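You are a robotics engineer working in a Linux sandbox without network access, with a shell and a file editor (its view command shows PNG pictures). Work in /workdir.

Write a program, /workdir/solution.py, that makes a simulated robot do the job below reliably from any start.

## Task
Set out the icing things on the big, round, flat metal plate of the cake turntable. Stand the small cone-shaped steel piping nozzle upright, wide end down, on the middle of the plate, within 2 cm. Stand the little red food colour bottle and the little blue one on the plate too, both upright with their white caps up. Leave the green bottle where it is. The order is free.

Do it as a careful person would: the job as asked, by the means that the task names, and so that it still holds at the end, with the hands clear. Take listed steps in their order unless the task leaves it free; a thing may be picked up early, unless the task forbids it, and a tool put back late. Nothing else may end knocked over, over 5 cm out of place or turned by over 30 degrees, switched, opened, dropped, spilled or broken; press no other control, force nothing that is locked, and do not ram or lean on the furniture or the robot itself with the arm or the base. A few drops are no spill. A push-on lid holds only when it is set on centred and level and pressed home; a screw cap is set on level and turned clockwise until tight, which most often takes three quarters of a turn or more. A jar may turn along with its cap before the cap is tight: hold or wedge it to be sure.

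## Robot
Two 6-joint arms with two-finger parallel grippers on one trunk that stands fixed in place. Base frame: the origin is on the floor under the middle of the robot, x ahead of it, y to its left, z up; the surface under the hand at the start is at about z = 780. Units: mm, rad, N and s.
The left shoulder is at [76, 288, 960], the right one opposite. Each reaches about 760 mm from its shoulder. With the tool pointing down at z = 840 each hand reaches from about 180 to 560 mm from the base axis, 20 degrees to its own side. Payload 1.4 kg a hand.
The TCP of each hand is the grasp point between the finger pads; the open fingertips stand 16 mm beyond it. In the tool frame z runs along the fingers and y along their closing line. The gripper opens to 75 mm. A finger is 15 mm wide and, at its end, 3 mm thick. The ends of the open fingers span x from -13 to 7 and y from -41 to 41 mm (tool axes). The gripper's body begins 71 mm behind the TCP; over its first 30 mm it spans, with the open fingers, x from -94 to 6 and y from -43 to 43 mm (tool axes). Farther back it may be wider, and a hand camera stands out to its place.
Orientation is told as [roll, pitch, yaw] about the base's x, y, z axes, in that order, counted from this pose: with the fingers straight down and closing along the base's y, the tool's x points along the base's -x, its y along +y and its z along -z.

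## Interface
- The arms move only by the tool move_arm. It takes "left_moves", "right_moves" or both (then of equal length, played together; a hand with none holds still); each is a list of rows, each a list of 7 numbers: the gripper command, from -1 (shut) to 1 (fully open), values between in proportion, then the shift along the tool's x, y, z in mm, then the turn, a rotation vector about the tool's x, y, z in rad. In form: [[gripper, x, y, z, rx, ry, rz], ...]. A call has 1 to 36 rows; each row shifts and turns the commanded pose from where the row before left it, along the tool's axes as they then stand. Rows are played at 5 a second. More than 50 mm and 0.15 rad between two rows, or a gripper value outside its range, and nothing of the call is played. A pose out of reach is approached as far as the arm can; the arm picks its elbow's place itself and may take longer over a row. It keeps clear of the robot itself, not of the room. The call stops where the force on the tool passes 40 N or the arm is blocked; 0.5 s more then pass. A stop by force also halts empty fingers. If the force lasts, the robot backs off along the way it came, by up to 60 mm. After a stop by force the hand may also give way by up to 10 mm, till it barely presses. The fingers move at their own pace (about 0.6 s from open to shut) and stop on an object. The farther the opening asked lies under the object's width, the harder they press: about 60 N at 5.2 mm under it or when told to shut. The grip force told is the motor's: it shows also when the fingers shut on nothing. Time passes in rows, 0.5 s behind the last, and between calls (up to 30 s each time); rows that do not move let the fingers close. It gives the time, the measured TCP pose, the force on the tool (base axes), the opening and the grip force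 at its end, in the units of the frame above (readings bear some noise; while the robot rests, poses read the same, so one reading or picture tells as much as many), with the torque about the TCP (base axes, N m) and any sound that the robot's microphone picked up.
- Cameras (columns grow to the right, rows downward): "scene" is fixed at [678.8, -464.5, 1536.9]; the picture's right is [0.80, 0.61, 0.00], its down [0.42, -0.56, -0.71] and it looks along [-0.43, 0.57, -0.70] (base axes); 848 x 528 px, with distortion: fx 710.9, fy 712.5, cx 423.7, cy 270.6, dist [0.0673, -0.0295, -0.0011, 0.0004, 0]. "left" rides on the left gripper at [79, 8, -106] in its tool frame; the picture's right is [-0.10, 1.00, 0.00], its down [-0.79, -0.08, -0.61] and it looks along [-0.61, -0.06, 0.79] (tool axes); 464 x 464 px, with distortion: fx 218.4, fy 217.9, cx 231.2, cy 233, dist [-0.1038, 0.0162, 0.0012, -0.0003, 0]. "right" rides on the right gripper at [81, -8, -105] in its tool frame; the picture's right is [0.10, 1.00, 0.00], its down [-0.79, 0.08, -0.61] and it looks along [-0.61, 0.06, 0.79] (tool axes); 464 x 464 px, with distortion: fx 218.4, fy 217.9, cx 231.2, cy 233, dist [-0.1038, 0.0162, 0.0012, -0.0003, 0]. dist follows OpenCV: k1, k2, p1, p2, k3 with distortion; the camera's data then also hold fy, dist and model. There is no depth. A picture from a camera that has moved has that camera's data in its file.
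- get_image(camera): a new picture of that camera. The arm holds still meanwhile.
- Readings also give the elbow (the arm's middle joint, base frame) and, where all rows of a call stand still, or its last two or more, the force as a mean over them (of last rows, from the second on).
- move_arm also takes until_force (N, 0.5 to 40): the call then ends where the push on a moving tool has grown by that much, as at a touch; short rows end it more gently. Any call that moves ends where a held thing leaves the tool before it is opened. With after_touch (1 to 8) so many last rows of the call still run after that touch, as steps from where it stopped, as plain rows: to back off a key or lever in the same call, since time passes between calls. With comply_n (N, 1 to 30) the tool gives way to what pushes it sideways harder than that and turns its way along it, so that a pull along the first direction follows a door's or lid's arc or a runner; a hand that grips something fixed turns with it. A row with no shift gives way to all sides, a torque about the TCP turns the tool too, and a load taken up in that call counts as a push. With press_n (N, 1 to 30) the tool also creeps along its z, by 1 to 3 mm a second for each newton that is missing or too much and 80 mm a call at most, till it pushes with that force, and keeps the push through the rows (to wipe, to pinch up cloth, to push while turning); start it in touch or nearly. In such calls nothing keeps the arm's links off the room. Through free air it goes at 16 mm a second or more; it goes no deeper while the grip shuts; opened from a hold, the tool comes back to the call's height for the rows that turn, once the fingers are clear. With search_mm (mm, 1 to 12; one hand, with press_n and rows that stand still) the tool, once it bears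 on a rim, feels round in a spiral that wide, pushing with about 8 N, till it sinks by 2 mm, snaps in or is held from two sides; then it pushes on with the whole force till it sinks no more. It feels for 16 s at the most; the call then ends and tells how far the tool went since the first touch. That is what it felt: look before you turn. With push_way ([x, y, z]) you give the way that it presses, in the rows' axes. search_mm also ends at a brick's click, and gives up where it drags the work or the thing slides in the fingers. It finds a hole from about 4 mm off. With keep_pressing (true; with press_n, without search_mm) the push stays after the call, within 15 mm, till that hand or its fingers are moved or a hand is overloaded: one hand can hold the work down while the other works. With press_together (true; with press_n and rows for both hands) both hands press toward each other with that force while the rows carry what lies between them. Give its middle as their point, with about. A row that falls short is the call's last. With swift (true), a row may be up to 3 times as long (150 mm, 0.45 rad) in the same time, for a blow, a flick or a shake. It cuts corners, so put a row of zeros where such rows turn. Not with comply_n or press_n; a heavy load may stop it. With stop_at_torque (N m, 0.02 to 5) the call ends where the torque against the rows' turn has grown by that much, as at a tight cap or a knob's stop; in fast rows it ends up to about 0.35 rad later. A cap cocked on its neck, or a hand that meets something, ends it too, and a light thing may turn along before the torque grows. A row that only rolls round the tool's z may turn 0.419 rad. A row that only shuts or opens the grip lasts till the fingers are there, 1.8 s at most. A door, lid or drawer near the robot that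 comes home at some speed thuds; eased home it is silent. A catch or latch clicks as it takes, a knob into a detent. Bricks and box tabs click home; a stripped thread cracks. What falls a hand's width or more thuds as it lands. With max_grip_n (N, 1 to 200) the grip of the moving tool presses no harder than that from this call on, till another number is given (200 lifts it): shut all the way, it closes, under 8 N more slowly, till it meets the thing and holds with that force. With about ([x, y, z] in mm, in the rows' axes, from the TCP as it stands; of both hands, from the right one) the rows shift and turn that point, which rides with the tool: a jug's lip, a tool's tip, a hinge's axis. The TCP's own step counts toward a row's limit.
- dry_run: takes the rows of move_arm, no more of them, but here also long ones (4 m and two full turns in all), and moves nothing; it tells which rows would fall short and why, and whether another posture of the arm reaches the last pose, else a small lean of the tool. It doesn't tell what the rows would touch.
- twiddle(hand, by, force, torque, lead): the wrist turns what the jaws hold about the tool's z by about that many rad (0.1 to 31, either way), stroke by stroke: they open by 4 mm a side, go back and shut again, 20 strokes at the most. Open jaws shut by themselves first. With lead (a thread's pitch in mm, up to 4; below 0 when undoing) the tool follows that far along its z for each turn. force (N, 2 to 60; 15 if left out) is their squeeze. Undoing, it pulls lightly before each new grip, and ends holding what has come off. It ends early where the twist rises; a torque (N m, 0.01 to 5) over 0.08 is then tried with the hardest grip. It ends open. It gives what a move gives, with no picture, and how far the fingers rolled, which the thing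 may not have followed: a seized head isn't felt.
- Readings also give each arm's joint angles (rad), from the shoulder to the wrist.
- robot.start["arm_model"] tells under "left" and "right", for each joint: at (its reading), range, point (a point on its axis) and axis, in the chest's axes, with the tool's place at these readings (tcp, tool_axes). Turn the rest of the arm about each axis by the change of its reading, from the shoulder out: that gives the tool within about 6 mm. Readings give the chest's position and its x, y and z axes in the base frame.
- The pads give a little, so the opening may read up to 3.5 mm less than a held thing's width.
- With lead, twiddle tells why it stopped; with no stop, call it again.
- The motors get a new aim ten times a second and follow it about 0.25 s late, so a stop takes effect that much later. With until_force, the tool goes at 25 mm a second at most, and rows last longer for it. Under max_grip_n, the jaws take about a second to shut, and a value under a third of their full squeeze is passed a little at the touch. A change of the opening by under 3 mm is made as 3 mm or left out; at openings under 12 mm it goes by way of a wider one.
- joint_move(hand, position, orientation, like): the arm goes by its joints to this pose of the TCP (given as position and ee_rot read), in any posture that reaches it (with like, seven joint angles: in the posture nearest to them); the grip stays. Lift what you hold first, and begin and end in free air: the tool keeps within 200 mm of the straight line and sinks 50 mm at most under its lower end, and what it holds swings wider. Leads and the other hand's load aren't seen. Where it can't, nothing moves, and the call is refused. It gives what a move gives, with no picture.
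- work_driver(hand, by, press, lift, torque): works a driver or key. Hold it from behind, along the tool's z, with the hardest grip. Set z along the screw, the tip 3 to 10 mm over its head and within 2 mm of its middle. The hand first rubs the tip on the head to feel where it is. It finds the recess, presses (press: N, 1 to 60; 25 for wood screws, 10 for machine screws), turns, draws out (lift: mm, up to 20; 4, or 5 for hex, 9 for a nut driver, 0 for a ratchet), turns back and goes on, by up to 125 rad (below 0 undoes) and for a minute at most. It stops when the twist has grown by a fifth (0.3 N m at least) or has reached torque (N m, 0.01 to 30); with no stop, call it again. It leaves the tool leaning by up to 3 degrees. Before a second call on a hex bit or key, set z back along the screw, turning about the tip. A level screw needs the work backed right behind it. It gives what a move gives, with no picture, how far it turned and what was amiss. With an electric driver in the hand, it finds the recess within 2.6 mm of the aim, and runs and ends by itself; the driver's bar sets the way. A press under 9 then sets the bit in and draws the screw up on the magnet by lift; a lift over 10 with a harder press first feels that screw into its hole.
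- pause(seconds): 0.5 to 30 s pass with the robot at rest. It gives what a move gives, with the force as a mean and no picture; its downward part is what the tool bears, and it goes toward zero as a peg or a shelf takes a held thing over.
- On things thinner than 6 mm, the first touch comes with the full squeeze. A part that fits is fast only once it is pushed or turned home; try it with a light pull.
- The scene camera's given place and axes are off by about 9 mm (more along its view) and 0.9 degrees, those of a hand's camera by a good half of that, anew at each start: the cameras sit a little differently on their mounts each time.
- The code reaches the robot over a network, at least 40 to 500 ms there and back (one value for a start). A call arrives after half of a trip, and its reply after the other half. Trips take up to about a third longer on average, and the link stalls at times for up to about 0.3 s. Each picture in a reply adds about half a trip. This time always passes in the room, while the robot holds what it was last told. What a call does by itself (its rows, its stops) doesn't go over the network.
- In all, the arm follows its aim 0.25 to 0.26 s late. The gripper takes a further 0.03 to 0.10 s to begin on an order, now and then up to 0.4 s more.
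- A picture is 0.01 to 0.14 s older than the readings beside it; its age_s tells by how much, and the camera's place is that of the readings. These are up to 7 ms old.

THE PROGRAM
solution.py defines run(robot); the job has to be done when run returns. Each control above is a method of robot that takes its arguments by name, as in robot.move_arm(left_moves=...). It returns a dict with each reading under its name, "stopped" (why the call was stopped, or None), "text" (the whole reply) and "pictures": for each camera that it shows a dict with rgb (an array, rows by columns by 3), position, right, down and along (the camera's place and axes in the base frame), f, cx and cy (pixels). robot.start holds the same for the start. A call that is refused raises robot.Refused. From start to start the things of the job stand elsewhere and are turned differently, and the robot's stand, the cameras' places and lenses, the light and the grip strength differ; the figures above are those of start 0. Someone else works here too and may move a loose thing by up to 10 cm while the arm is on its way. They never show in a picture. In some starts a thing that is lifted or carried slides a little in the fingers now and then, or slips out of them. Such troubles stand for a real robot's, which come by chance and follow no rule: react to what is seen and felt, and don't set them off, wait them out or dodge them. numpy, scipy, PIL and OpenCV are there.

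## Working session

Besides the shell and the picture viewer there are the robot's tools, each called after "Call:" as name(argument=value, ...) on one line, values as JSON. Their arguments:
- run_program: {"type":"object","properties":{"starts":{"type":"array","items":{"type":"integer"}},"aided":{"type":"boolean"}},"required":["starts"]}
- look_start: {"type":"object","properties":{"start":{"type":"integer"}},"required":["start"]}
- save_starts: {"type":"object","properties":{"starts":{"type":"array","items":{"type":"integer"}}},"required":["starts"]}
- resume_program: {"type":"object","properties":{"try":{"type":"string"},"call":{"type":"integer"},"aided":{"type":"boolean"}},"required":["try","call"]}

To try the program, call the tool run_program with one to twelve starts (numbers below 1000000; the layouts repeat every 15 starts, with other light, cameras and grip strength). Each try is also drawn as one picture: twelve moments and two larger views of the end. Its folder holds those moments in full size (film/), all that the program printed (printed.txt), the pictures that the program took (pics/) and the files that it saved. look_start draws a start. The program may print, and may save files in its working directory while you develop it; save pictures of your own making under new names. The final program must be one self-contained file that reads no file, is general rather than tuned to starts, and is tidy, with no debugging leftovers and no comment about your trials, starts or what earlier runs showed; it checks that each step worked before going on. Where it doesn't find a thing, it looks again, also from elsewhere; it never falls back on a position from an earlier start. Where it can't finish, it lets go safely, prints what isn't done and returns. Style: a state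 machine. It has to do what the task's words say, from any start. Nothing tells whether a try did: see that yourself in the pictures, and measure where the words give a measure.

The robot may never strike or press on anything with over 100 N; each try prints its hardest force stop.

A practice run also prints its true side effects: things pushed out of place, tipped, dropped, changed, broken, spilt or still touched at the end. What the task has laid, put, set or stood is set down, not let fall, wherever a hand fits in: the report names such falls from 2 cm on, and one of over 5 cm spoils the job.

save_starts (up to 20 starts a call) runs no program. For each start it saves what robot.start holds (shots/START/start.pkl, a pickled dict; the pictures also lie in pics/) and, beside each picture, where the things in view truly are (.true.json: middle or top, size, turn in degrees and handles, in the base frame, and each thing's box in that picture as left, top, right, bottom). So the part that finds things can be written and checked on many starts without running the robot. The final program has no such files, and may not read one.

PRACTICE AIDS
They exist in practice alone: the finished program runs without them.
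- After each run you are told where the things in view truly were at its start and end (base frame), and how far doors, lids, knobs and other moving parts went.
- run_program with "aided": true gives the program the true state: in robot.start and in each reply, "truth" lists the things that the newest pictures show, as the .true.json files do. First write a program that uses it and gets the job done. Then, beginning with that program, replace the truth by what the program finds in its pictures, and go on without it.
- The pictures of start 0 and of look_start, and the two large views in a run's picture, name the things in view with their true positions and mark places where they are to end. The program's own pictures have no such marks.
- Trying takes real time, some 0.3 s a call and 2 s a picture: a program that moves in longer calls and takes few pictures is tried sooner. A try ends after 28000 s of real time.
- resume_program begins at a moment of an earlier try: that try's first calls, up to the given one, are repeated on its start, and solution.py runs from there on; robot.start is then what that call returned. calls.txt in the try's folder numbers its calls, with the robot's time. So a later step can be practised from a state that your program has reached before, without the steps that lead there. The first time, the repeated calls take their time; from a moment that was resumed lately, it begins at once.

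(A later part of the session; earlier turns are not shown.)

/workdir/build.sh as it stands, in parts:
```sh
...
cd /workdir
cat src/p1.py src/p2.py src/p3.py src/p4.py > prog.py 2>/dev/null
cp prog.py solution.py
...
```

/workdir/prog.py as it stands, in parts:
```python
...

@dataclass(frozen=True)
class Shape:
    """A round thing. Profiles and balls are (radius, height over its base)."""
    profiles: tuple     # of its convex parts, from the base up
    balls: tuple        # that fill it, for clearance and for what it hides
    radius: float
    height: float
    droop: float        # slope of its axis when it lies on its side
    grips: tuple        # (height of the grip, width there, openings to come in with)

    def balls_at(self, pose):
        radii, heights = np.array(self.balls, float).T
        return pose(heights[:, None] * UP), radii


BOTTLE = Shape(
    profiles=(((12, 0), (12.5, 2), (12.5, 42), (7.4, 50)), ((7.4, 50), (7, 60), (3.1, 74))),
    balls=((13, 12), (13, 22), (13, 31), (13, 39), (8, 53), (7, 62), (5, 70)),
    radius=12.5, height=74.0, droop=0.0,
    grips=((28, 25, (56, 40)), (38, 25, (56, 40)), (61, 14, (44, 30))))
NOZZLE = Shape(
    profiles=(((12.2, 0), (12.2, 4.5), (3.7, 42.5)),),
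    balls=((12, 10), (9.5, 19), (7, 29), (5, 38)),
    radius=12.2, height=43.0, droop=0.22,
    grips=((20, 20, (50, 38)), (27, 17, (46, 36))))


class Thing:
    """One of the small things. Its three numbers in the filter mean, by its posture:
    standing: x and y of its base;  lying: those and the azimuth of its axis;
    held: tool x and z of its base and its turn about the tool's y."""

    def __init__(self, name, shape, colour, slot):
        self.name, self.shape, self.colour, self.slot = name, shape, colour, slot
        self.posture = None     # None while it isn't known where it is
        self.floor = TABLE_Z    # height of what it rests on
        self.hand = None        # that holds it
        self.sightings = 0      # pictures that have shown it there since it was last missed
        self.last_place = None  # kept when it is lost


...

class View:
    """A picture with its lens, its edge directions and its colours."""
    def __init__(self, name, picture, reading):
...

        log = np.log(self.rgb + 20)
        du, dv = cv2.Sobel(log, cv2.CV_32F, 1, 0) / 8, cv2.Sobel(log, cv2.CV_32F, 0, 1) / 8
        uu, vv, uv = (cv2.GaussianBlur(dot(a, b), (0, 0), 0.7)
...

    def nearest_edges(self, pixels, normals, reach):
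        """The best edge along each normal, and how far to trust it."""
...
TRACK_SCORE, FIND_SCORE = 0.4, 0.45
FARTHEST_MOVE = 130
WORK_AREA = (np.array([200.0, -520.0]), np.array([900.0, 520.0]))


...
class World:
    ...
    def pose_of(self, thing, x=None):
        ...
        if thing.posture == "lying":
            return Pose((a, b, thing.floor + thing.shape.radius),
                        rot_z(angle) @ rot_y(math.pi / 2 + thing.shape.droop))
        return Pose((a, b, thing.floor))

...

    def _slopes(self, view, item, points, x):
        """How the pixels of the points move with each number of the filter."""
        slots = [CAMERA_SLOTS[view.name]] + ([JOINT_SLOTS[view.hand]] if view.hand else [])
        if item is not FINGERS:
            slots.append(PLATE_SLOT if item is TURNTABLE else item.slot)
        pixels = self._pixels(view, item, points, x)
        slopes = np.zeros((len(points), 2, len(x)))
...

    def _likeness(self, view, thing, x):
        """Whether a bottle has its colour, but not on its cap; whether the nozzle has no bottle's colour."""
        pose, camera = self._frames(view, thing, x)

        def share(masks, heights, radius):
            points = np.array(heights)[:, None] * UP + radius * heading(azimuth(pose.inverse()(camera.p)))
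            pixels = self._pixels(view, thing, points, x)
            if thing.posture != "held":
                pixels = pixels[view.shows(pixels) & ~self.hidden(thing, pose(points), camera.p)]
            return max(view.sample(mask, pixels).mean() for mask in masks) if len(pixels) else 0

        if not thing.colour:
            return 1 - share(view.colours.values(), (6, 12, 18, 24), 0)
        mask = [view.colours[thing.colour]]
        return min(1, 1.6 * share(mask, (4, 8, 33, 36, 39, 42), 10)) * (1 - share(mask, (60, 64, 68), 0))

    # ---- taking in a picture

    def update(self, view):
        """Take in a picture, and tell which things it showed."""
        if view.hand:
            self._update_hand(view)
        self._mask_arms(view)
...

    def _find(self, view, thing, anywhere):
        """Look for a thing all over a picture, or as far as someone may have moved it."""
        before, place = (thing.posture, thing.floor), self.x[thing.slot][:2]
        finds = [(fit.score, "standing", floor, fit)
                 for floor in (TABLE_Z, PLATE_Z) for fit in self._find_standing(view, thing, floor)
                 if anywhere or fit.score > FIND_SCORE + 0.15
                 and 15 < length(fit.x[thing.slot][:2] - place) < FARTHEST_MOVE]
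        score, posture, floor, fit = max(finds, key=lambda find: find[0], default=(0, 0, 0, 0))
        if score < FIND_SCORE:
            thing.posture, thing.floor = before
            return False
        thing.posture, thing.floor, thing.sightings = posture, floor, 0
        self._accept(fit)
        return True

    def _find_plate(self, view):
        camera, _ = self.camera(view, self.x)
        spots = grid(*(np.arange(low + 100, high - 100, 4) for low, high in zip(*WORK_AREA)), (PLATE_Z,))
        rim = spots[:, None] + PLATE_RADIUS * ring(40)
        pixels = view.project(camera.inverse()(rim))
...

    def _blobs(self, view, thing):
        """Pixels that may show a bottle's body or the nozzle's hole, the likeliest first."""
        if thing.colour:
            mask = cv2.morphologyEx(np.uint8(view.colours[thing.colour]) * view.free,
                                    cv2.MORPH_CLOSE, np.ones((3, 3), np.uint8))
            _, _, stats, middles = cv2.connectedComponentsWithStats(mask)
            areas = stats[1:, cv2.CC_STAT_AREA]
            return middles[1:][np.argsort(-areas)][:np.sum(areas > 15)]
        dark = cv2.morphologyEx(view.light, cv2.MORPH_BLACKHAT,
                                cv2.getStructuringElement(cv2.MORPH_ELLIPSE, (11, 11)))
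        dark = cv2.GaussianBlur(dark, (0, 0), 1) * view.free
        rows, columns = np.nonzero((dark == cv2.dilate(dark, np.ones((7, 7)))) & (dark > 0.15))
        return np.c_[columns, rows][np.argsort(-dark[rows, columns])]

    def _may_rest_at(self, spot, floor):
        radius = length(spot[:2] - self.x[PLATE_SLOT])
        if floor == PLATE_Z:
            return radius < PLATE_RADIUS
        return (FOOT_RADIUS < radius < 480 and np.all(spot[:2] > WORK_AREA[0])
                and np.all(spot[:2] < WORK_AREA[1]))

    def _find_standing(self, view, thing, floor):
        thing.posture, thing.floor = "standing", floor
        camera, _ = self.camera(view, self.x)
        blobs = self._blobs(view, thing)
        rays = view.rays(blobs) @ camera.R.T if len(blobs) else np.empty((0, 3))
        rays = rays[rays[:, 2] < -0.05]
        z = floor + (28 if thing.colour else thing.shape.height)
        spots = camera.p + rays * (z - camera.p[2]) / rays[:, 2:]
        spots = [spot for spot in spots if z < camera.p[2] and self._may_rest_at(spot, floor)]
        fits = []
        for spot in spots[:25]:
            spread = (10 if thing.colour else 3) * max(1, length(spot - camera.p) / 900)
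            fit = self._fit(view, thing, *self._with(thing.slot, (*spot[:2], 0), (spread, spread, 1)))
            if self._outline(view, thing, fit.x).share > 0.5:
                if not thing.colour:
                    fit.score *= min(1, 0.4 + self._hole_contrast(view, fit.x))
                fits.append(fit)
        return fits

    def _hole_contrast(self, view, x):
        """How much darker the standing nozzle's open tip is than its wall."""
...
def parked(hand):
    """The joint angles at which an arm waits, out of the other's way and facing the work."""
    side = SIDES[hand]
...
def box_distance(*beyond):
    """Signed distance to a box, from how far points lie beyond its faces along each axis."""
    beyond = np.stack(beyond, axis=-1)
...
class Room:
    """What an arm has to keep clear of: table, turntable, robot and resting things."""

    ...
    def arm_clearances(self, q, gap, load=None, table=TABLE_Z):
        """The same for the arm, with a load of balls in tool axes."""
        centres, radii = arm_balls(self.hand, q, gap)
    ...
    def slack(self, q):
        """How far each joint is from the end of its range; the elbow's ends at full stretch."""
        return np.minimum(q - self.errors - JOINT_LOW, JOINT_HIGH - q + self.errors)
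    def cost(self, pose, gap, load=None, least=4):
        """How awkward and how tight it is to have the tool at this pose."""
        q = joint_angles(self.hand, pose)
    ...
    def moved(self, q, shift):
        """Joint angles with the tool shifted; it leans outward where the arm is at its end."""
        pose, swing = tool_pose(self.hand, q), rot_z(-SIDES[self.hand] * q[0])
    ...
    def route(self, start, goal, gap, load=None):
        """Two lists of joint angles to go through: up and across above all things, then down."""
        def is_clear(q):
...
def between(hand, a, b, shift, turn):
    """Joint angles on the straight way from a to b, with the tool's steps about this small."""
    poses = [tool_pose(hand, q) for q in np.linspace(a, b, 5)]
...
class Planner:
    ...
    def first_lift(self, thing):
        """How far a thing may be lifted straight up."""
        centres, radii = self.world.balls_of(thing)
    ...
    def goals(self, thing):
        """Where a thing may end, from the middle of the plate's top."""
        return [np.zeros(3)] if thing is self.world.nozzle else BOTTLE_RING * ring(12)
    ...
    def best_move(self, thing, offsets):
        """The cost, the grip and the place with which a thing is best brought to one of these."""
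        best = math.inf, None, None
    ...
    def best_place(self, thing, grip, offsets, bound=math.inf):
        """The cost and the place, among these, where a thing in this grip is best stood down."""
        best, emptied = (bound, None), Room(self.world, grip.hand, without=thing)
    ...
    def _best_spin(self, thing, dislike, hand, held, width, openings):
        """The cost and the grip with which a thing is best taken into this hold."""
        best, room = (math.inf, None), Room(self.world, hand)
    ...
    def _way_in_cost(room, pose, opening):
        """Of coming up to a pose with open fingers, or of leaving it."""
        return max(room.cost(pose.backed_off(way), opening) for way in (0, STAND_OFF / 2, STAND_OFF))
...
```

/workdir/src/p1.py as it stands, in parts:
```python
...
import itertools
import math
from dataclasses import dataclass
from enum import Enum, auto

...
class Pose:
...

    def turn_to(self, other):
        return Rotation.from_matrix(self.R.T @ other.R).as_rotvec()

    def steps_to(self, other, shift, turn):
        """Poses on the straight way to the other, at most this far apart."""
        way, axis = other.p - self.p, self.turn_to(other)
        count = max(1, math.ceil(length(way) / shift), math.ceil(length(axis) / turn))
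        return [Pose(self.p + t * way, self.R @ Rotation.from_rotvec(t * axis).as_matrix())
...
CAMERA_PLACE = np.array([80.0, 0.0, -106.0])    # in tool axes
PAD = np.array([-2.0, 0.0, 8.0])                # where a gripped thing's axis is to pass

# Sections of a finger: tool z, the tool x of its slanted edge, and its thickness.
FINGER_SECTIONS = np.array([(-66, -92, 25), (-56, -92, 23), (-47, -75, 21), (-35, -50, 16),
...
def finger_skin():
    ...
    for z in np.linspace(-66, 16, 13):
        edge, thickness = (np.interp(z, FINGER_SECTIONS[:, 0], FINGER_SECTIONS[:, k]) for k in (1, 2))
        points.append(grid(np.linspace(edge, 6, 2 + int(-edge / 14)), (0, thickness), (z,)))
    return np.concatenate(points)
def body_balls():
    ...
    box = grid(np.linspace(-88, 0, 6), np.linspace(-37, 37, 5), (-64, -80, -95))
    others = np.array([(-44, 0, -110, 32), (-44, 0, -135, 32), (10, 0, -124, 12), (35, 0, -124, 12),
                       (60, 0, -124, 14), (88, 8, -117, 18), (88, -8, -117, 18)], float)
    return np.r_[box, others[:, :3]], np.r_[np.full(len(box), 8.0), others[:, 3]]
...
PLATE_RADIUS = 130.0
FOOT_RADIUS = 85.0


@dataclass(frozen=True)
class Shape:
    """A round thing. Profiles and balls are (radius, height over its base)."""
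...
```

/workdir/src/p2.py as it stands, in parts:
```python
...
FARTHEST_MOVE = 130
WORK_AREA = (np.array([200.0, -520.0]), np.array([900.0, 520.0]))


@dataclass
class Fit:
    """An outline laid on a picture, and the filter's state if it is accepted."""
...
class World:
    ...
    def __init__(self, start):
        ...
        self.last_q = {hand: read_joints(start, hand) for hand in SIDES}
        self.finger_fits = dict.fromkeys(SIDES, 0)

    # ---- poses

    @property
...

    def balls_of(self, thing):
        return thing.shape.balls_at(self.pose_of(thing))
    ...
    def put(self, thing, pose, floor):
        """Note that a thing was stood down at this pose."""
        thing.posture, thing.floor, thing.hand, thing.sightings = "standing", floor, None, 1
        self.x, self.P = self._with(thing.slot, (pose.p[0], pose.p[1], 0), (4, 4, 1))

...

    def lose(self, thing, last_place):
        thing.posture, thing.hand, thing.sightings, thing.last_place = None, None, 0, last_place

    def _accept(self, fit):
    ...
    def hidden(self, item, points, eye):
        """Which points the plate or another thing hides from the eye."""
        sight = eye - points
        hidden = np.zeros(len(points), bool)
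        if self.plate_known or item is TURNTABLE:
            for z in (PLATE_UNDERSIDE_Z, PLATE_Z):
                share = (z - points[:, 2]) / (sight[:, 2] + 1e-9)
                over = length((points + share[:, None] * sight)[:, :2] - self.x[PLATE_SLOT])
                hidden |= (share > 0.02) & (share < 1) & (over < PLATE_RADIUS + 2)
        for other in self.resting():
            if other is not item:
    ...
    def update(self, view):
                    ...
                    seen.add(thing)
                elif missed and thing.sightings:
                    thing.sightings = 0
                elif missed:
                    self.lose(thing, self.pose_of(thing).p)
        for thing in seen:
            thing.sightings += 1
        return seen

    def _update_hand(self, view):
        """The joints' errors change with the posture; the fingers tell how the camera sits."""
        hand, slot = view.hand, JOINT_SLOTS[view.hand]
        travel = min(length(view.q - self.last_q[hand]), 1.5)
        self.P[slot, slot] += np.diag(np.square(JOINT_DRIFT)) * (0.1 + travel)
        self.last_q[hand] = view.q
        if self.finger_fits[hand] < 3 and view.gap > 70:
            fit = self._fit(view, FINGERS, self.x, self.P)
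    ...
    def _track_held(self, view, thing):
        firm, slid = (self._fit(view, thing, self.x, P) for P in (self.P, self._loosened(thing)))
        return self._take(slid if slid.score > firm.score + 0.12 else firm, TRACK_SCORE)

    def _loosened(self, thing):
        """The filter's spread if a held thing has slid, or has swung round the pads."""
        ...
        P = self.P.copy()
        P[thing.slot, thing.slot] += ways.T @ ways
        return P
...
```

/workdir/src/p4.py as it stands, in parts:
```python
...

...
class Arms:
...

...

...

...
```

```bash
cd /workdir; cp -r src src_v1; python3 - <<'E'
import re
p=open('src/p1.py').read()
a=p.index('@dataclass(frozen=True)\nclass Shape'); 
p=p[:a]+'''@dataclass(frozen=True)
class Shape:
    """A round thing. Profiles and balls are (radius, height over its base)."""
    profiles: tuple     # of its convex parts, from the base up
    balls: tuple        # that fill it, for clearance and for what it hides
    widths: tuple       # (height, what the gripper reads there), where it tapers
    droop: float        # slope of its axis when it lies on its side
    grips: tuple        # (height of the grip, how little it is liked, openings to come in with)
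    lying_grips: tuple  # heights at which it is taken when it lies

    @property
    def height(self):
        return self.profiles[-1][-1][1]

    def width_at(self, height):
        return np.interp(height, *zip(*self.widths))

    def height_at(self, width):
        heights, widths = zip(*self.widths[::-1])
        return np.interp(width, widths, heights)

    def balls_at(self, pose):
        radii, heights = np.array(self.balls, float).T
        return pose(heights[:, None] * UP), radii

    def lying_pose(self, spot, angle):
        """With the rim of its base on this spot, and its top pointing at this azimuth."""
        return Pose(spot + self.width_at(0) / 2 * UP,
                    rot_z(angle) @ rot_y(math.pi / 2 + self.droop))


BOTTLE = Shape(
    profiles=(((12, 0), (12.5, 2), (12.5, 42), (7.4, 50)), ((7.4, 50), (7, 60), (3.1, 74))),
    balls=((13, 12), (13, 22), (13, 31), (13, 39), (8, 53), (7, 62), (5, 70)),
    widths=((42, 25), (50, 14.8), (60, 14), (74, 6)),
    droop=0.0,
    grips=((28, 0, (56, 40)), (38, 0.9, (56, 40)), (61, 4, (44, 30))),
    lying_grips=(24, 34))
NOZZLE = Shape(
    profiles=(((12.2, 0), (12.2, 4.5), (3.7, 42.5)),),
    balls=((12, 10), (9.5, 19), (7, 29), (5, 38)),
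    widths=((0, 22), (42.5, 7)),
    droop=0.175,
    grips=((16, 0, (50, 38)), (21, 1.2, (50, 38)), (27, 3, (46, 36))),
    lying_grips=(13, 18))


class Thing:
    """One of the small things. Its three numbers in the filter mean, by its posture:
    standing: x and y of its base;  lying: those and the azimuth of its axis;
    held: tool x and z of its base and its turn about the tool's y."""

    def __init__(self, name, shape, colour, slot):
        self.name, self.shape, self.colour, self.slot = name, shape, colour, slot
        self.posture = None     # None while it isn't known where it is
        self.floor = TABLE_Z    # height of what it rests on
        self.hand = None        # that holds it
        self.sightings = 0      # pictures that have shown it there since it was last missed
        self.last_place = None  # kept when it is lost
        self.may_lie = False    # whether it is also looked for on its side
        self.dropped = False    # since it was last set down


'''
open('src/p1.py','w').write(p)

p=open('src/p2.py').read()
p=p.replace('''            return Pose((a, b, thing.floor + thing.shape.radius),
                        rot_z(angle) @ rot_y(math.pi / 2 + thing.shape.droop))
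''','''            return thing.shape.lying_pose(np.array([a, b, thing.floor]), angle)
''')
p=p.replace('''        log = np.log(self.rgb + 20)
''','''        self.log = log = np.log(self.rgb + 20)
''')
a=p.index('    def _likeness('); b=p.index('    # ---- taking in a picture')
p=p[:a]+'''    def _likeness(self, view, thing, x):
        """Whether a bottle has its colour, though not on its cap, and the nozzle has none."""
        pose, camera = self._frames(view, thing, x)
        facing = heading(azimuth(pose.inverse()(camera.p)))

        def share(masks, heights, radius):
            points = np.array(heights)[:, None] * UP + radius * facing
            pixels = self._pixels(view, thing, points, x)
            if thing.posture != "held":
                pixels = pixels[view.shows(pixels) & ~self.hidden(thing, pose(points), camera.p)]
            return max(view.sample(mask, pixels).mean() for mask in masks) if len(pixels) else 0

        if thing.colour:
            mask = [view.colours[thing.colour]]
            return (min(1, 1.6 * share(mask, (4, 8, 33, 36, 39, 42), 10))
                    * (1 - share(mask, (60, 64, 68), 0)))
        likeness = 1 - share(view.colours.values(), (6, 12, 18, 24), 0)
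        if thing.posture == "lying":
            likeness *= np.clip(0.3 + 1.4 * view.contrast(self._outline(view, thing, x)), 0, 1)
        return likeness

'''+p[b:]
p=p.replace('''    def nearest_edges(''','''    def contrast(self, outline):
        """From 0 to 1, how clearly what lies in an outline stands out from a plain ground."""
        middle = outline.pixels.mean(axis=0)
        spokes = outline.pixels - middle
        outward = outline.normals * np.sign(dot(spokes, outline.normals))[:, None]
        around = outline.pixels + outward * (2.5 + 0.15 * length(spokes).mean())
        around = self.sample(self.log, around[self.shows(around)])
        within = self.sample(self.log, middle + np.r_[0.4 * spokes, 0.75 * spokes])
        if len(around) < 8:
            return 0
        ground = np.median(around, axis=0)
        within, around = (np.minimum(colour_distance(colours, ground) / 0.2, 1).mean()
                          for colours in (within, around))
        return within - around

    def nearest_edges(''')
p=p.replace('''class View:''','''def colour_distance(a, b):
    """Between logarithms of colours. Brightness counts little, since shadows change it."""
    brightness = np.mean(a - b, axis=-1, keepdims=True)
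    return length(a - b - 0.7 * brightness)


class View:''')
a=p.index('    def _find(self'); b=p.index('    def _find_plate(')
p=p[:a]+'''    def _find(self, view, thing, anywhere):
        """Look for a thing all over a picture, or as far as someone may have moved it."""
        before, place = (thing.posture, thing.floor), self.x[thing.slot][:2]
        postures = ("standing", "lying") if thing.may_lie and anywhere else ("standing",)
        best, least = None, FIND_SCORE if anywhere else FIND_SCORE + 0.15
        for thing.posture, thing.floor in itertools.product(postures, (TABLE_Z, PLATE_Z)):
            finder = self._find_lying if thing.posture == "lying" else self._find_standing
            for fit in finder(view, thing):
                moved = length(fit.x[thing.slot][:2] - place)
                if (fit.score > least and (anywhere or 15 < moved < FARTHEST_MOVE)
                        and self._outline(view, thing, fit.x).share > 0.5):
                    best, least = (thing.posture, thing.floor, fit), fit.score
        thing.posture, thing.floor = best[:2] if best else before
        if best:
            thing.sightings = 0
            self._accept(best[2])
        return bool(best)

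'''+p[b:]
a=p.index('    def _blobs(')
b=p.index('    def _hole_contrast(')
p=p[:a]+'''    def _blobs(self, view, thing):
        """Pixels that may show a thing, the likeliest first: a bottle's colour,
        the dark hole of the standing nozzle, the steel of the lying one."""
        if thing.colour:
            mask = cv2.morphologyEx(np.uint8(view.colours[thing.colour]) * view.free,
                                    cv2.MORPH_CLOSE, np.ones((3, 3), np.uint8))
            _, _, stats, middles = cv2.connectedComponentsWithStats(mask)
            areas = stats[1:, cv2.CC_STAT_AREA]
            return middles[1:][np.argsort(-areas)][:np.sum(areas > 15)]
        if thing.posture == "standing":
            kernel = cv2.getStructuringElement(cv2.MORPH_ELLIPSE, (11, 11))
            odd, blur = cv2.morphologyEx(view.light, cv2.MORPH_BLACKHAT, kernel), 1
        else:
            ground = np.log(cv2.medianBlur(np.uint8(view.rgb), 45) + np.float32(20))
            odd, blur = np.minimum(colour_distance(view.log, ground), 0.5), 3
        odd = cv2.GaussianBlur(odd, (0, 0), blur) * view.free
        peaks = (odd == cv2.dilate(odd, np.ones((4 * blur + 3,) * 2))) & (odd > 0.15)
        rows, columns = np.nonzero(peaks)
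        return np.c_[columns, rows][np.argsort(-odd[rows, columns])]

    def may_rest_at(self, spot, floor):
        radius = length(spot[:2] - self.x[PLATE_SLOT])
        if floor == PLATE_Z:
            return radius < PLATE_RADIUS
        return (FOOT_RADIUS < radius < 480 and np.all(spot[:2] > WORK_AREA[0])
                and np.all(spot[:2] < WORK_AREA[1]))

    def _spots(self, view, thing, height):
        """Where the blobs lie if they are this high over the floor, and how far off that is."""
        camera, blobs = self.camera(view, self.x)[0], self._blobs(view, thing)
        if not len(blobs) or camera.p[2] < thing.floor + height:
            return []
        rays = view.rays(blobs) @ camera.R.T
        rays = rays[rays[:, 2] < -0.05]
        spots = camera.p + rays * (thing.floor + height - camera.p[2]) / rays[:, 2:]
        return [(spot[:2], length(spot - camera.p))
                for spot in spots if self.may_rest_at(spot, thing.floor)]

    def _find_standing(self, view, thing):
        height, spread = (28, 10) if thing.colour else (thing.shape.height, 3)
        for spot, distance in self._spots(view, thing, height)[:25]:
            spreads = np.array([spread, spread, 1]) * max(1, distance / 900)
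            fit = self._fit(view, thing, *self._with(thing.slot, (*spot, 0), spreads))
            if not thing.colour:
                fit.score *= min(1, 0.4 + self._hole_contrast(view, fit.x))
            yield fit

    def _find_lying(self, view, thing):
        """Try all azimuths on a grid round each blob, and fit the best of these."""
        farthest, most = (1500, 3) if thing.colour else (SEEING_RANGE, 30)
        spots = [spot for spot, distance in self._spots(view, thing, 12) if distance < farthest]
        shifts = grid(*[np.arange(-21, 22, 2.5)] * 2)
        guesses, x = [], self.x.copy()
        for spot, angle in itertools.product(spots[:most], np.arange(24) * np.pi / 12):
            x[thing.slot] = (*(spot - 20 * heading(angle)[:2]), angle)
            outline = self._outline(view, thing, x)
            if outline.share > 0.4:
                slopes = self._slopes(view, thing, outline.points, x, [thing.slot])
                pixels = outline.pixels + np.einsum(
                    "nci,si->snc", slopes[..., thing.slot][..., :2], shifts)
                scores = (view.agreement(pixels, outline.normals) * view.shows(pixels)).mean(axis=1)
                x[thing.slot][:2] += shifts[scores.argmax()]
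                guesses.append((scores.max() * self._likeness(view, thing, x), *x[thing.slot]))
        for _, *guess in sorted(guesses, reverse=True)[:6]:
            yield self._fit(view, thing, *self._with(thing.slot, guess, (3, 3, 0.12)))

'''+p[b:]
p=p.replace('''    def _slopes(self, view, item, points, x):
        """How the pixels of the points move with each number of the filter."""
        slots = [CAMERA_SLOTS[view.name]] + ([JOINT_SLOTS[view.hand]] if view.hand else [])
        if item is not FINGERS:
            slots.append(PLATE_SLOT if item is TURNTABLE else item.slot)
''','''    def _slopes(self, view, item, points, x, slots=None):
        """How the pixels of the points move with each number of the filter."""
        if not slots:
            slots = [CAMERA_SLOTS[view.name]] + ([JOINT_SLOTS[view.hand]] if view.hand else [])
            if item is not FINGERS:
                slots.append(PLATE_SLOT if item is TURNTABLE else item.slot)
''')
p=p.replace('FARTHEST_MOVE = 130\n','FARTHEST_MOVE = 130\nSEEING_RANGE = 450      # of a hand\'s camera, for the nozzle\n')
open('src/p2.py','w').write(p)
E
./build.sh; cat > t_lie.py <<'E'
import sys,time
from prog import *
from over import load,views,world_at
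np.set_printoptions(suppress=True,linewidth=200,precision=0)
# independent search for each lying thing in each picture
for run in sys.argv[1:]:
    D=load(run); res=[]
    for i,cam,pic,r,ws,T in views(D):
        w=world_at(D,ws)
        for th in w.things:
            if th.posture or (th is w.green) or i<10: continue
            w=world_at(D,ws); th=[t for t in w.things if t.name==th.name][0]
            v=View(cam,pic,r); w._mask_arms(v)
            for t in w.things:
                if t.posture=='held': w._mask_held(v,t)
            th.may_lie=True; sc=[]; acc=w._accept; w._accept=lambda f:(sc.append(f.score),acc(f)); t0=time.time()
            if w._find(v,th,True):
                P=[t for t in T if t['name']=='cake turntable plate']; off=np.r_[w.plate[:2]-P[0]['centre'][:2],0] if P else 0
                c=w.pose_of(th)(th.shape.height/2*UP); TT=[x for x in T if x['name']==('food colour bottle' if th.colour else 'piping nozzle')]
                b=min(TT,key=lambda x:length(c-x['centre'])) if TT else None; e=c-off-b['centre'] if b else np.ones(3)*999
                res.append(f"{i}{cam[0]} {th.name[:3]} {th.posture[:2]} {sc[0]:.2f} d{length(c-w.camera(v,w.x)[0].p):.0f} e{length(e):.0f} a{np.degrees(w.x[th.slot][2])%360:.0f}"+(' !!' if length(e)>12 else ''))
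            else: res.append(f"{i}{cam[0]} {th.name[:3]} -")
    print(run,' | '.join(res))
E
time python3 t_lie.py 011_start6 011_start11 011_start5
```

```text
011_start6 18r pip ly 0.65 d234 e371 a39 !! | 20r pip ly 0.69 d301 e264 a244 !! | 23r pip ly 0.77 d242 e347 a184 !! | 32r red - | 32r pip - | 34r red - | 34r pip - | 43r red - | 43r pip - | 51s red ly 0.76 d1306 e6 a345 | 51s blu ly 0.61 d1278 e35 a229 !! | 51s pip - | 53l red - | 53l blu - | 53l pip ly 0.71 d263 e7 a301 | 55l red ly 0.74 d664 e12 a340 | 55l blu - | 55l pip ly 0.73 d325 e8 a305 | 57l red - | 57l blu - | 57l pip ly 0.71 d264 e8 a300 | 59l red - | 59l blu - | 59l pip ly 0.67 d402 e7 a297 | 61l red - | 61l blu - | 61l pip ly 0.69 d271 e13 a312 !! | 63l red - | 63l blu - | 63l pip ly 0.71 d268 e16 a319 !! | 65l red - | 65l blu - | 65l pip ly 0.70 d343 e147 a356 !! | 67l red - | 67l blu - | 67l pip ly 0.64 d203 e196 a212 !!
011_start11 27l pip ly 0.58 d226 e433 a327 !! | 29l pip ly 0.60 d456 e198 a140 !! | 32l pip ly 0.58 d158 e445 a287 !! | 40r red - | 40r pip ly 0.70 d342 e2 a201 | 44r red - | 44r pip ly 0.78 d327 e6 a203 | 47r red - | 47r pip ly 0.78 d280 e20 a205 !! | 55s red ly 0.80 d742 e1 a138 | 55s blu - | 55s pip -
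011_start5 20l pip ly 0.65 d280 e425 a282 !! | 22l pip ly 0.54 d257 e419 a136 !! | 26l pip - | 35r red - | 35r pip ly 0.76 d234 e461 a46 !! | 37r red - | 37r pip ly 0.56 d348 e346 a162 !! | 40r red - | 40r pip - | 48s red ly 0.63 d930 e3 a287 | 48s blu ly 0.87 d807 e5 a50 | 48s pip - | 50l red - | 50l blu - | 50l pip ly 0.90 d420 e2 a322 | 52l red - | 52l blu - | 52l pip ly 0.84 d413 e4 a322/workdir/prog.py:376: RuntimeWarning: Mean of empty slice.
  middle = outline.pixels.mean(axis=0)
numpy/_core/_methods.py:136: RuntimeWarning: invalid value encountered in divide
  ret = um.true_divide(
/workdir/prog.py:379: RuntimeWarning: Mean of empty slice.
  around = outline.pixels + outward * (2.5 + 0.15 * length(spokes).mean())
numpy/_core/_methods.py:144: RuntimeWarning: invalid value encountered in scalar divide
  ret = ret.dtype.type(ret / rcount)

real	0m38.065s
user	0m51.920s
sys	0m0.278s
```

```bash
cd /workdir; cat > t_lie.py <<'E'
import sys,time,cv2
from prog import *
from over import load,views,world_at
np.set_printoptions(suppress=True,linewidth=200,precision=0)
ims=[]
for run in sys.argv[2:]:
    D=load(run); res=[]
    for i,cam,pic,r,ws,T in views(D):
        w=world_at(D,ws)
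        for th in w.things:
            if th.posture in('standing','held') or th.name[:3] not in sys.argv[1] or i<10: continue
            w=world_at(D,ws); th=[t for t in w.things if t.name==th.name][0]
            v=View(cam,pic,r); w._mask_arms(v)
            for t in w.things:
                if t.posture=='held': w._mask_held(v,t)
            th.may_lie=True; sc=[]; acc=w._accept; w._accept=lambda f:(sc.append(f.score),acc(f)); t0=time.time()
            P=[t for t in T if t['name']=='cake turntable plate']; off=np.r_[w.plate[:2]-P[0]['centre'][:2],0] if P else 0
            TT=[x for x in T if x['name']==('food colour bottle' if th.colour else 'piping nozzle')]
            if w._find(v,th,True):
                c=w.pose_of(th)(th.shape.height/2*UP)
                b=min(TT,key=lambda x:length(c-x['centre'])) if TT else None; e=c-off-b['centre'] if b else np.ones(3)*999
                o=w._outline(v,th,w.x); m=np.round(o.pixels.mean(0)); H=max(22,int(np.abs(o.pixels-m).max()*1.4))
                im=cv2.getRectSubPix(np.ascontiguousarray(np.asarray(pic['rgb'])[...,::-1]),(2*H+1,2*H+1),tuple(map(float,m))); s=140/(2*H+1)
                im=cv2.resize(im,(140,140),interpolation=cv2.INTER_CUBIC)
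                for u in o.pixels: cv2.circle(im,tuple(int(a) for a in (u-m+H+.5)*s),0,(0,255,0),-1)
                if cam!='scene': im=im[::-1,::-1].copy()
                cv2.putText(im,f'{run[-2:]} {i}{cam[0]} {th.posture[:2]} {sc[0]:.2f} e{length(e):.0f}',(1,10),0,.38,(0,0,255) if length(e)>12 else (255,0,0),1)
                cv2.putText(im,f'z{th.floor:.0f} c{v.contrast(o):.2f} s{o.share:.2f}',(1,136),0,.38,(255,0,0),1); ims.append(im)
            elif TT and cam!='scene' and not th.colour and length(w.camera(v,w.x)[0].p-TT[0]['centre'])<450: res.append(f'{i}')
    print(run,'not found:',' '.join(res))
cols=9; S=np.zeros(((len(ims)+cols-1)//cols*140,cols*140,3),np.uint8)
for k,i in enumerate(ims): S[k//cols*140:k//cols*140+140,k%cols*140:k%cols*140+140]=i
cv2.imwrite('v/o.png',S)
E
python3 t_lie.py pip 011_start6 011_start11 011_start5 2>&1 | grep -v -i 'warn\|ret =\|middle =\|around ='
```

```text
011_start6 not found: 
011_start11 not found: 
011_start5 not found: 
```

View /workdir/v/o.png

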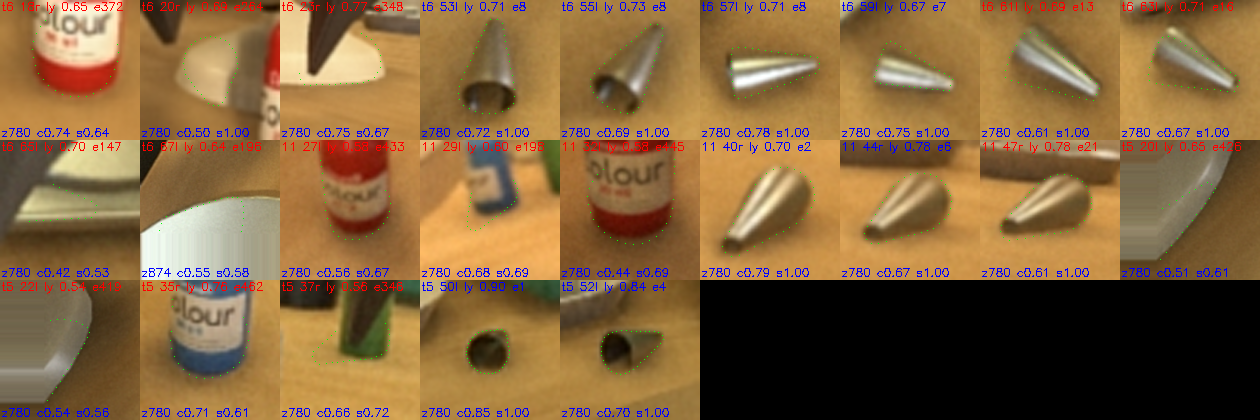

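```bash
cd /workdir; python3 - <<'E'
p=open('src/p1.py').read()
p=p.replace('''FOOT_RADIUS = 85.0
''','''FOOT_RADIUS = 85.0
# Radius, underside and top of the plate, and of the discs that cover its foot and stem.
TURNTABLE_DISCS = ((PLATE_RADIUS, PLATE_UNDERSIDE_Z, PLATE_Z), (FOOT_RADIUS, TABLE_Z, TABLE_Z + 14),
                   (60, TABLE_Z, TABLE_Z + 30), (35, TABLE_Z, PLATE_UNDERSIDE_Z))
''')
p=p.replace('''PAD = np.array([-2.0, 0.0, 8.0])                # where a gripped thing's axis is to pass
''','''PAD = np.array([-2.0, 0.0, 8.0])                # where a gripped thing's axis is to pass
TIP_CORNERS = np.array([(6.0, 0.0, 16.0), (-8.0, 0.0, 16.0)])
''')
p=p.replace('''        edge, thickness = (np.interp(z, FINGER_SECTIONS[:, 0], FINGER_SECTIONS[:, k]) for k in (1, 2))
''','''        edge, thickness = (np.interp(z, *FINGER_SECTIONS[:, (0, k)].T) for k in (1, 2))
''')
p=p.replace('''    others = np.array([(-44, 0, -110, 32), (-44, 0, -135, 32), (10, 0, -124, 12), (35, 0, -124, 12),
                       (60, 0, -124, 14), (88, 8, -117, 18), (88, -8, -117, 18)], float)''','''    others = np.array([(-44, 0, -110, 32), (-44, 0, -135, 32), (10, 0, -124, 12),
                       (35, 0, -124, 12), (60, 0, -124, 14), (88, 8, -117, 18), (88, -8, -117, 18)])''')
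p=p.replace('''    def turn_to(self, other):
        return Rotation.from_matrix(self.R.T @ other.R).as_rotvec()
''','''    def turn_to(self, other):
        return Rotation.from_matrix(self.R.T @ other.R).as_rotvec()

    def distance(self, other):
        """The shift, or what the turn amounts to at a finger's length, whichever is more."""
        return max(length(other.p - self.p), 50 * length(self.turn_to(other)))
''')
p=p.replace("import math\n","import math\nfrom contextlib import suppress\n").replace("from dataclasses import dataclass\n","from dataclasses import dataclass, replace\n")
open('src/p1.py','w').write(p)

p=open('src/p2.py').read()
p=p.replace('''        if self.plate_known or item is TURNTABLE:
            for z in (PLATE_UNDERSIDE_Z, PLATE_Z):
                share = (z - points[:, 2]) / (sight[:, 2] + 1e-9)
                over = length((points + share[:, None] * sight)[:, :2] - self.x[PLATE_SLOT])
                hidden |= (share > 0.02) & (share < 1) & (over < PLATE_RADIUS + 2)
''','''        if self.plate_known:
            for radius, low, high in TURNTABLE_DISCS[:1 if item is TURNTABLE else None]:
                shares = (np.linspace(low, high, 5)[:, None] - points[:, 2]) / (sight[:, 2] + 1e-9)
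                over = length((points + shares[..., None] * sight)[..., :2] - self.x[PLATE_SLOT])
                hidden |= np.any((shares > 0.02) & (shares < 1) & (over < radius + 2), axis=0)
''').replace('Which points the plate or another','Which points the turntable or another')
p=p.replace('''        middle = outline.pixels.mean(axis=0)
''','''        if len(outline.pixels) < 8:
            return 0
        middle = outline.pixels.mean(axis=0)
''')
p=p.replace('''                if (fit.score > least and (anywhere or 15 < moved < FARTHEST_MOVE)
                        and self._outline(view, thing, fit.x).share > 0.5):
                    best, least''','''                if (fit.score > least and (anywhere or 15 < moved < FARTHEST_MOVE)
                        and self._is_credible(view, thing, fit.x)):
                    best, least''')
p=p.replace('''    def _find_plate(''','''    def _is_credible(self, view, thing, x):
        """Whether enough of a thing shows, and it doesn't lie within something else."""
        centres, radii = thing.shape.balls_at(self.pose_of(thing, x))
        for other in self.resting():
            if other is not thing and other.sightings > 1:
                if np.min(cdist(self.balls_of(other)[0], centres) - radii) < 5:
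                    return False
        least = 0.88 if thing.posture == "lying" and not thing.colour else 0.5
        return (self.may_rest_at(centres.mean(axis=0), thing.floor)
                and self._outline(view, thing, x).share > least)

    def _find_plate(''')
p=p.replace("            if outline.share > 0.4:\n                slopes","            if outline.share > (0.4 if thing.colour else 0.7):\n                slopes")
p=p.replace('''        thing.posture, thing.floor, thing.hand, thing.sightings = "standing", floor, None, 1
''','''        thing.posture, thing.floor, thing.hand = "standing", floor, None
        thing.sightings, thing.dropped = 1, False
''')
p=p.replace('''    def lose(self, thing, last_place):
        thing.posture, thing.hand, thing.sightings, thing.last_place = None, None, 0, last_place
''','''    def feel(self, thing, gap):
        """The fingers have closed further: a held thing has slid to where it is this wide."""
        pose = self.pose_of(thing)
        slide = thing.shape.height_at(gap) - pose.inverse()(TIP_CORNERS)[:, 2].min()
        self.P = self._loosened(thing)
        self.x[thing.slot][:2] = pose.backed_off(max(slide, 0)).p[::2]

    def lose(self, thing, last_place):
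        """Note that it isn't known where a thing is."""
        thing.posture, thing.hand, thing.sightings, thing.last_place = None, None, 0, last_place
        self.unseen[:] = 1

    def doubt(self, thing):
        """A picture has failed to show a thing; the second time, it counts as lost."""
        if thing.sightings:
            thing.sightings = 0
        elif thing.posture:
            self.lose(thing, self.pose_of(thing).p)

    def likeliest_spot(self, thing):
        """Where a lost thing is best looked for next. Each call tells of another spot."""
        spots = self.plate + SEARCH_OFFSETS
        near = self.plate - (60, 0, 0) if thing.last_place is None else thing.last_place
        chances = (self.unseen * np.exp(-length((spots - near)[:, :2]) / 100)
                   * [self.may_rest_at(spot, spot[2] - SEARCH_HEIGHT) for spot in spots])
        best = np.argmax(chances * (np.exp(-cdist(spots, spots) / 50) @ chances))
        self.unseen[length(spots - spots[best]) < 50] *= 0.3
        return spots[best]
''')
p=p.replace('''                elif missed and thing.sightings:
                    thing.sightings = 0
                elif missed:
                    self.lose(thing, self.pose_of(thing).p)
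        for thing in seen:
            thing.sightings += 1
        return seen
''','''                elif missed:
                    self.doubt(thing)
        for thing in seen:
            thing.sightings += 1
        self._update_unseen(view)
        return seen

    def _update_unseen(self, view):
        camera, spots = self.camera(view, self.x)[0], self.plate + SEARCH_OFFSETS
        ahead = camera.inverse()(spots)
        self.unseen[(ahead[:, 2] > 0.7 * length(ahead)) & (length(ahead) < SEEING_RANGE - 50)
                    & view.shows(view.project(ahead)) & ~self.hidden(None, spots, camera.p)] *= 0.15
''')
p=p.replace('''        self.finger_fits = dict.fromkeys(SIDES, 0)
''','''        self.finger_fits = dict.fromkeys(SIDES, 0)
        self.unseen = np.ones(len(SEARCH_OFFSETS))  # how far each spot has escaped the cameras
        self.shunned = []                           # tool poses at which something went wrong
''')
p=p.replace('''WORK_AREA = (np.array([200.0, -520.0]), np.array([900.0, 520.0]))
''','''WORK_AREA = (np.array([200.0, -520.0]), np.array([900.0, 520.0]))
SEARCH_HEIGHT = 12
SEARCH_OFFSETS = grid(np.arange(-330, 331, 30), np.arange(-420, 421, 30),
                      np.array([TABLE_Z - PLATE_Z, 0]) + SEARCH_HEIGHT)
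''')
p=p.replace('''        firm, slid = (self._fit(view, thing, self.x, P) for P in (self.P, self._loosened(thing)))
        return self._take(slid if slid.score > firm.score + 0.12 else firm, TRACK_SCORE)
''','''        """Look for a held thing where it sat, and then ever further from there."""
        best = self._fit(view, thing, self.x, self.P)
        for looseness in (1, 2.5):
            if looseness == 1 or best.score < 0.5:
                slid = self._fit(view, thing, self.x, self._loosened(thing, looseness))
                best = slid if slid.score > best.score + 0.12 else best
        return self._take(best, TRACK_SCORE)
''')
p=p.replace("def _loosened(self, thing):","def _loosened(self, thing, looseness=1):").replace("P[thing.slot, thing.slot] += ways.T @ ways","P[thing.slot, thing.slot] += looseness ** 2 * ways.T @ ways")
open('src/p2.py','w').write(p)
E
cat > src/p3.py <<'E'

# ---------------------------------------------------------------- clearance

BEAM_LOW, BEAM_HIGH = np.array([-200.0, -430.0, 700.0]), np.array([170.0, 430.0, 862.0])
WANTED_SLACK = np.array([0.1, 0.1, 0.25, 0.1, 0.1, 0.1])
OVER_THINGS_Z = TABLE_Z + BOTTLE.height
# The grips themselves keep the fingertips off the floor, so these count as standing higher.
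TIP_ALLOWANCE = 12.0 * np.r_[np.zeros(9 + len(BODY_RADII)), np.tile(FINGER_SKIN[:, 2] > -10, 2)]


def parked(hand):
    """The joint angles at which an arm waits, out of the other's way and facing the work."""
    side = SIDES[hand]
    return joint_angles(hand, Pose((280, 400 * side, 1010), tool_axes(-0.6 * side, 0.35)))


def robot_balls(hand):
    """Groups of balls that cover this arm's own base, and the other arm as it is parked."""
    other = OTHER_HAND[hand]
    centres, radii = arm_balls(other, parked(other), FULL_GAP)
    bases = [arm_base(side) - depth * UP for side in SIDES for depth in (0, 30, 60, 90)]
    return [(bases, np.full(8, 66.0)),
            (np.r_[np.linspace(arm_base(other), centres[0], 5), centres[:9]], np.full(14, 52.0)),
            (tool_pose(other, parked(other))([(-20, 0, -70)]), [130.0])]


def box_distance(*beyond):
    """Signed distance to a box, from how far points lie beyond its faces along each axis."""
    beyond = np.stack(beyond, axis=-1)
    return length(np.maximum(beyond, 0)) + np.minimum(beyond.max(axis=-1), 0)


def between(hand, a, b, shift, turn):
    """Joint angles on the straight way from a to b, with the tool's steps about this small."""
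    poses = [tool_pose(hand, q) for q in np.linspace(a, b, 5)]
    count = 4 * max(max(length(p.p - n.p) / shift, length(p.turn_to(n)) / turn)
                    for p, n in zip(poses, poses[1:]))
    return list(np.linspace(a, b, max(1, math.ceil(count)) + 1)[1:])


class Room:
    """What an arm has to keep clear of: table, turntable, robot and resting things."""

    def __init__(self, world, hand, without=None, extra=()):
        self.hand, self.plate, self.errors = hand, world.plate, world.joint_errors(hand)
        self.shunned = world.shunned
        things = [world.balls_of(thing) for thing in world.resting() if thing is not without]
        balls = [*robot_balls(hand), *things, *extra]
        self.centres, self.radii = (np.concatenate(part) for part in zip(*balls))
        self.groups = np.cumsum([0] + [len(radii) for _, radii in balls[:-1]])

    def clearances(self, centres, radii, table=TABLE_Z, allowance=0):
        """How far these balls keep from the table, the plate, its foot, and each other obstacle."""
        out, z = length(centres[:, :2] - self.plate[:2]), centres[:, 2] + allowance
        discs = [box_distance(out - radius, np.maximum(low - z, z - high))
                 for radius, low, high in TURNTABLE_DISCS]
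        beam = box_distance(*np.maximum(BEAM_LOW - centres, centres - BEAM_HIGH).T)
        fixed = np.array([z - table, discs[0], np.min(discs[1:], axis=0), beam]) - radii
        apart = np.min(cdist(self.centres, centres) - radii, axis=1) - self.radii
        return np.r_[fixed.min(axis=1), np.minimum.reduceat(apart, self.groups)]

    def arm_clearances(self, q, gap, load=None, table=TABLE_Z):
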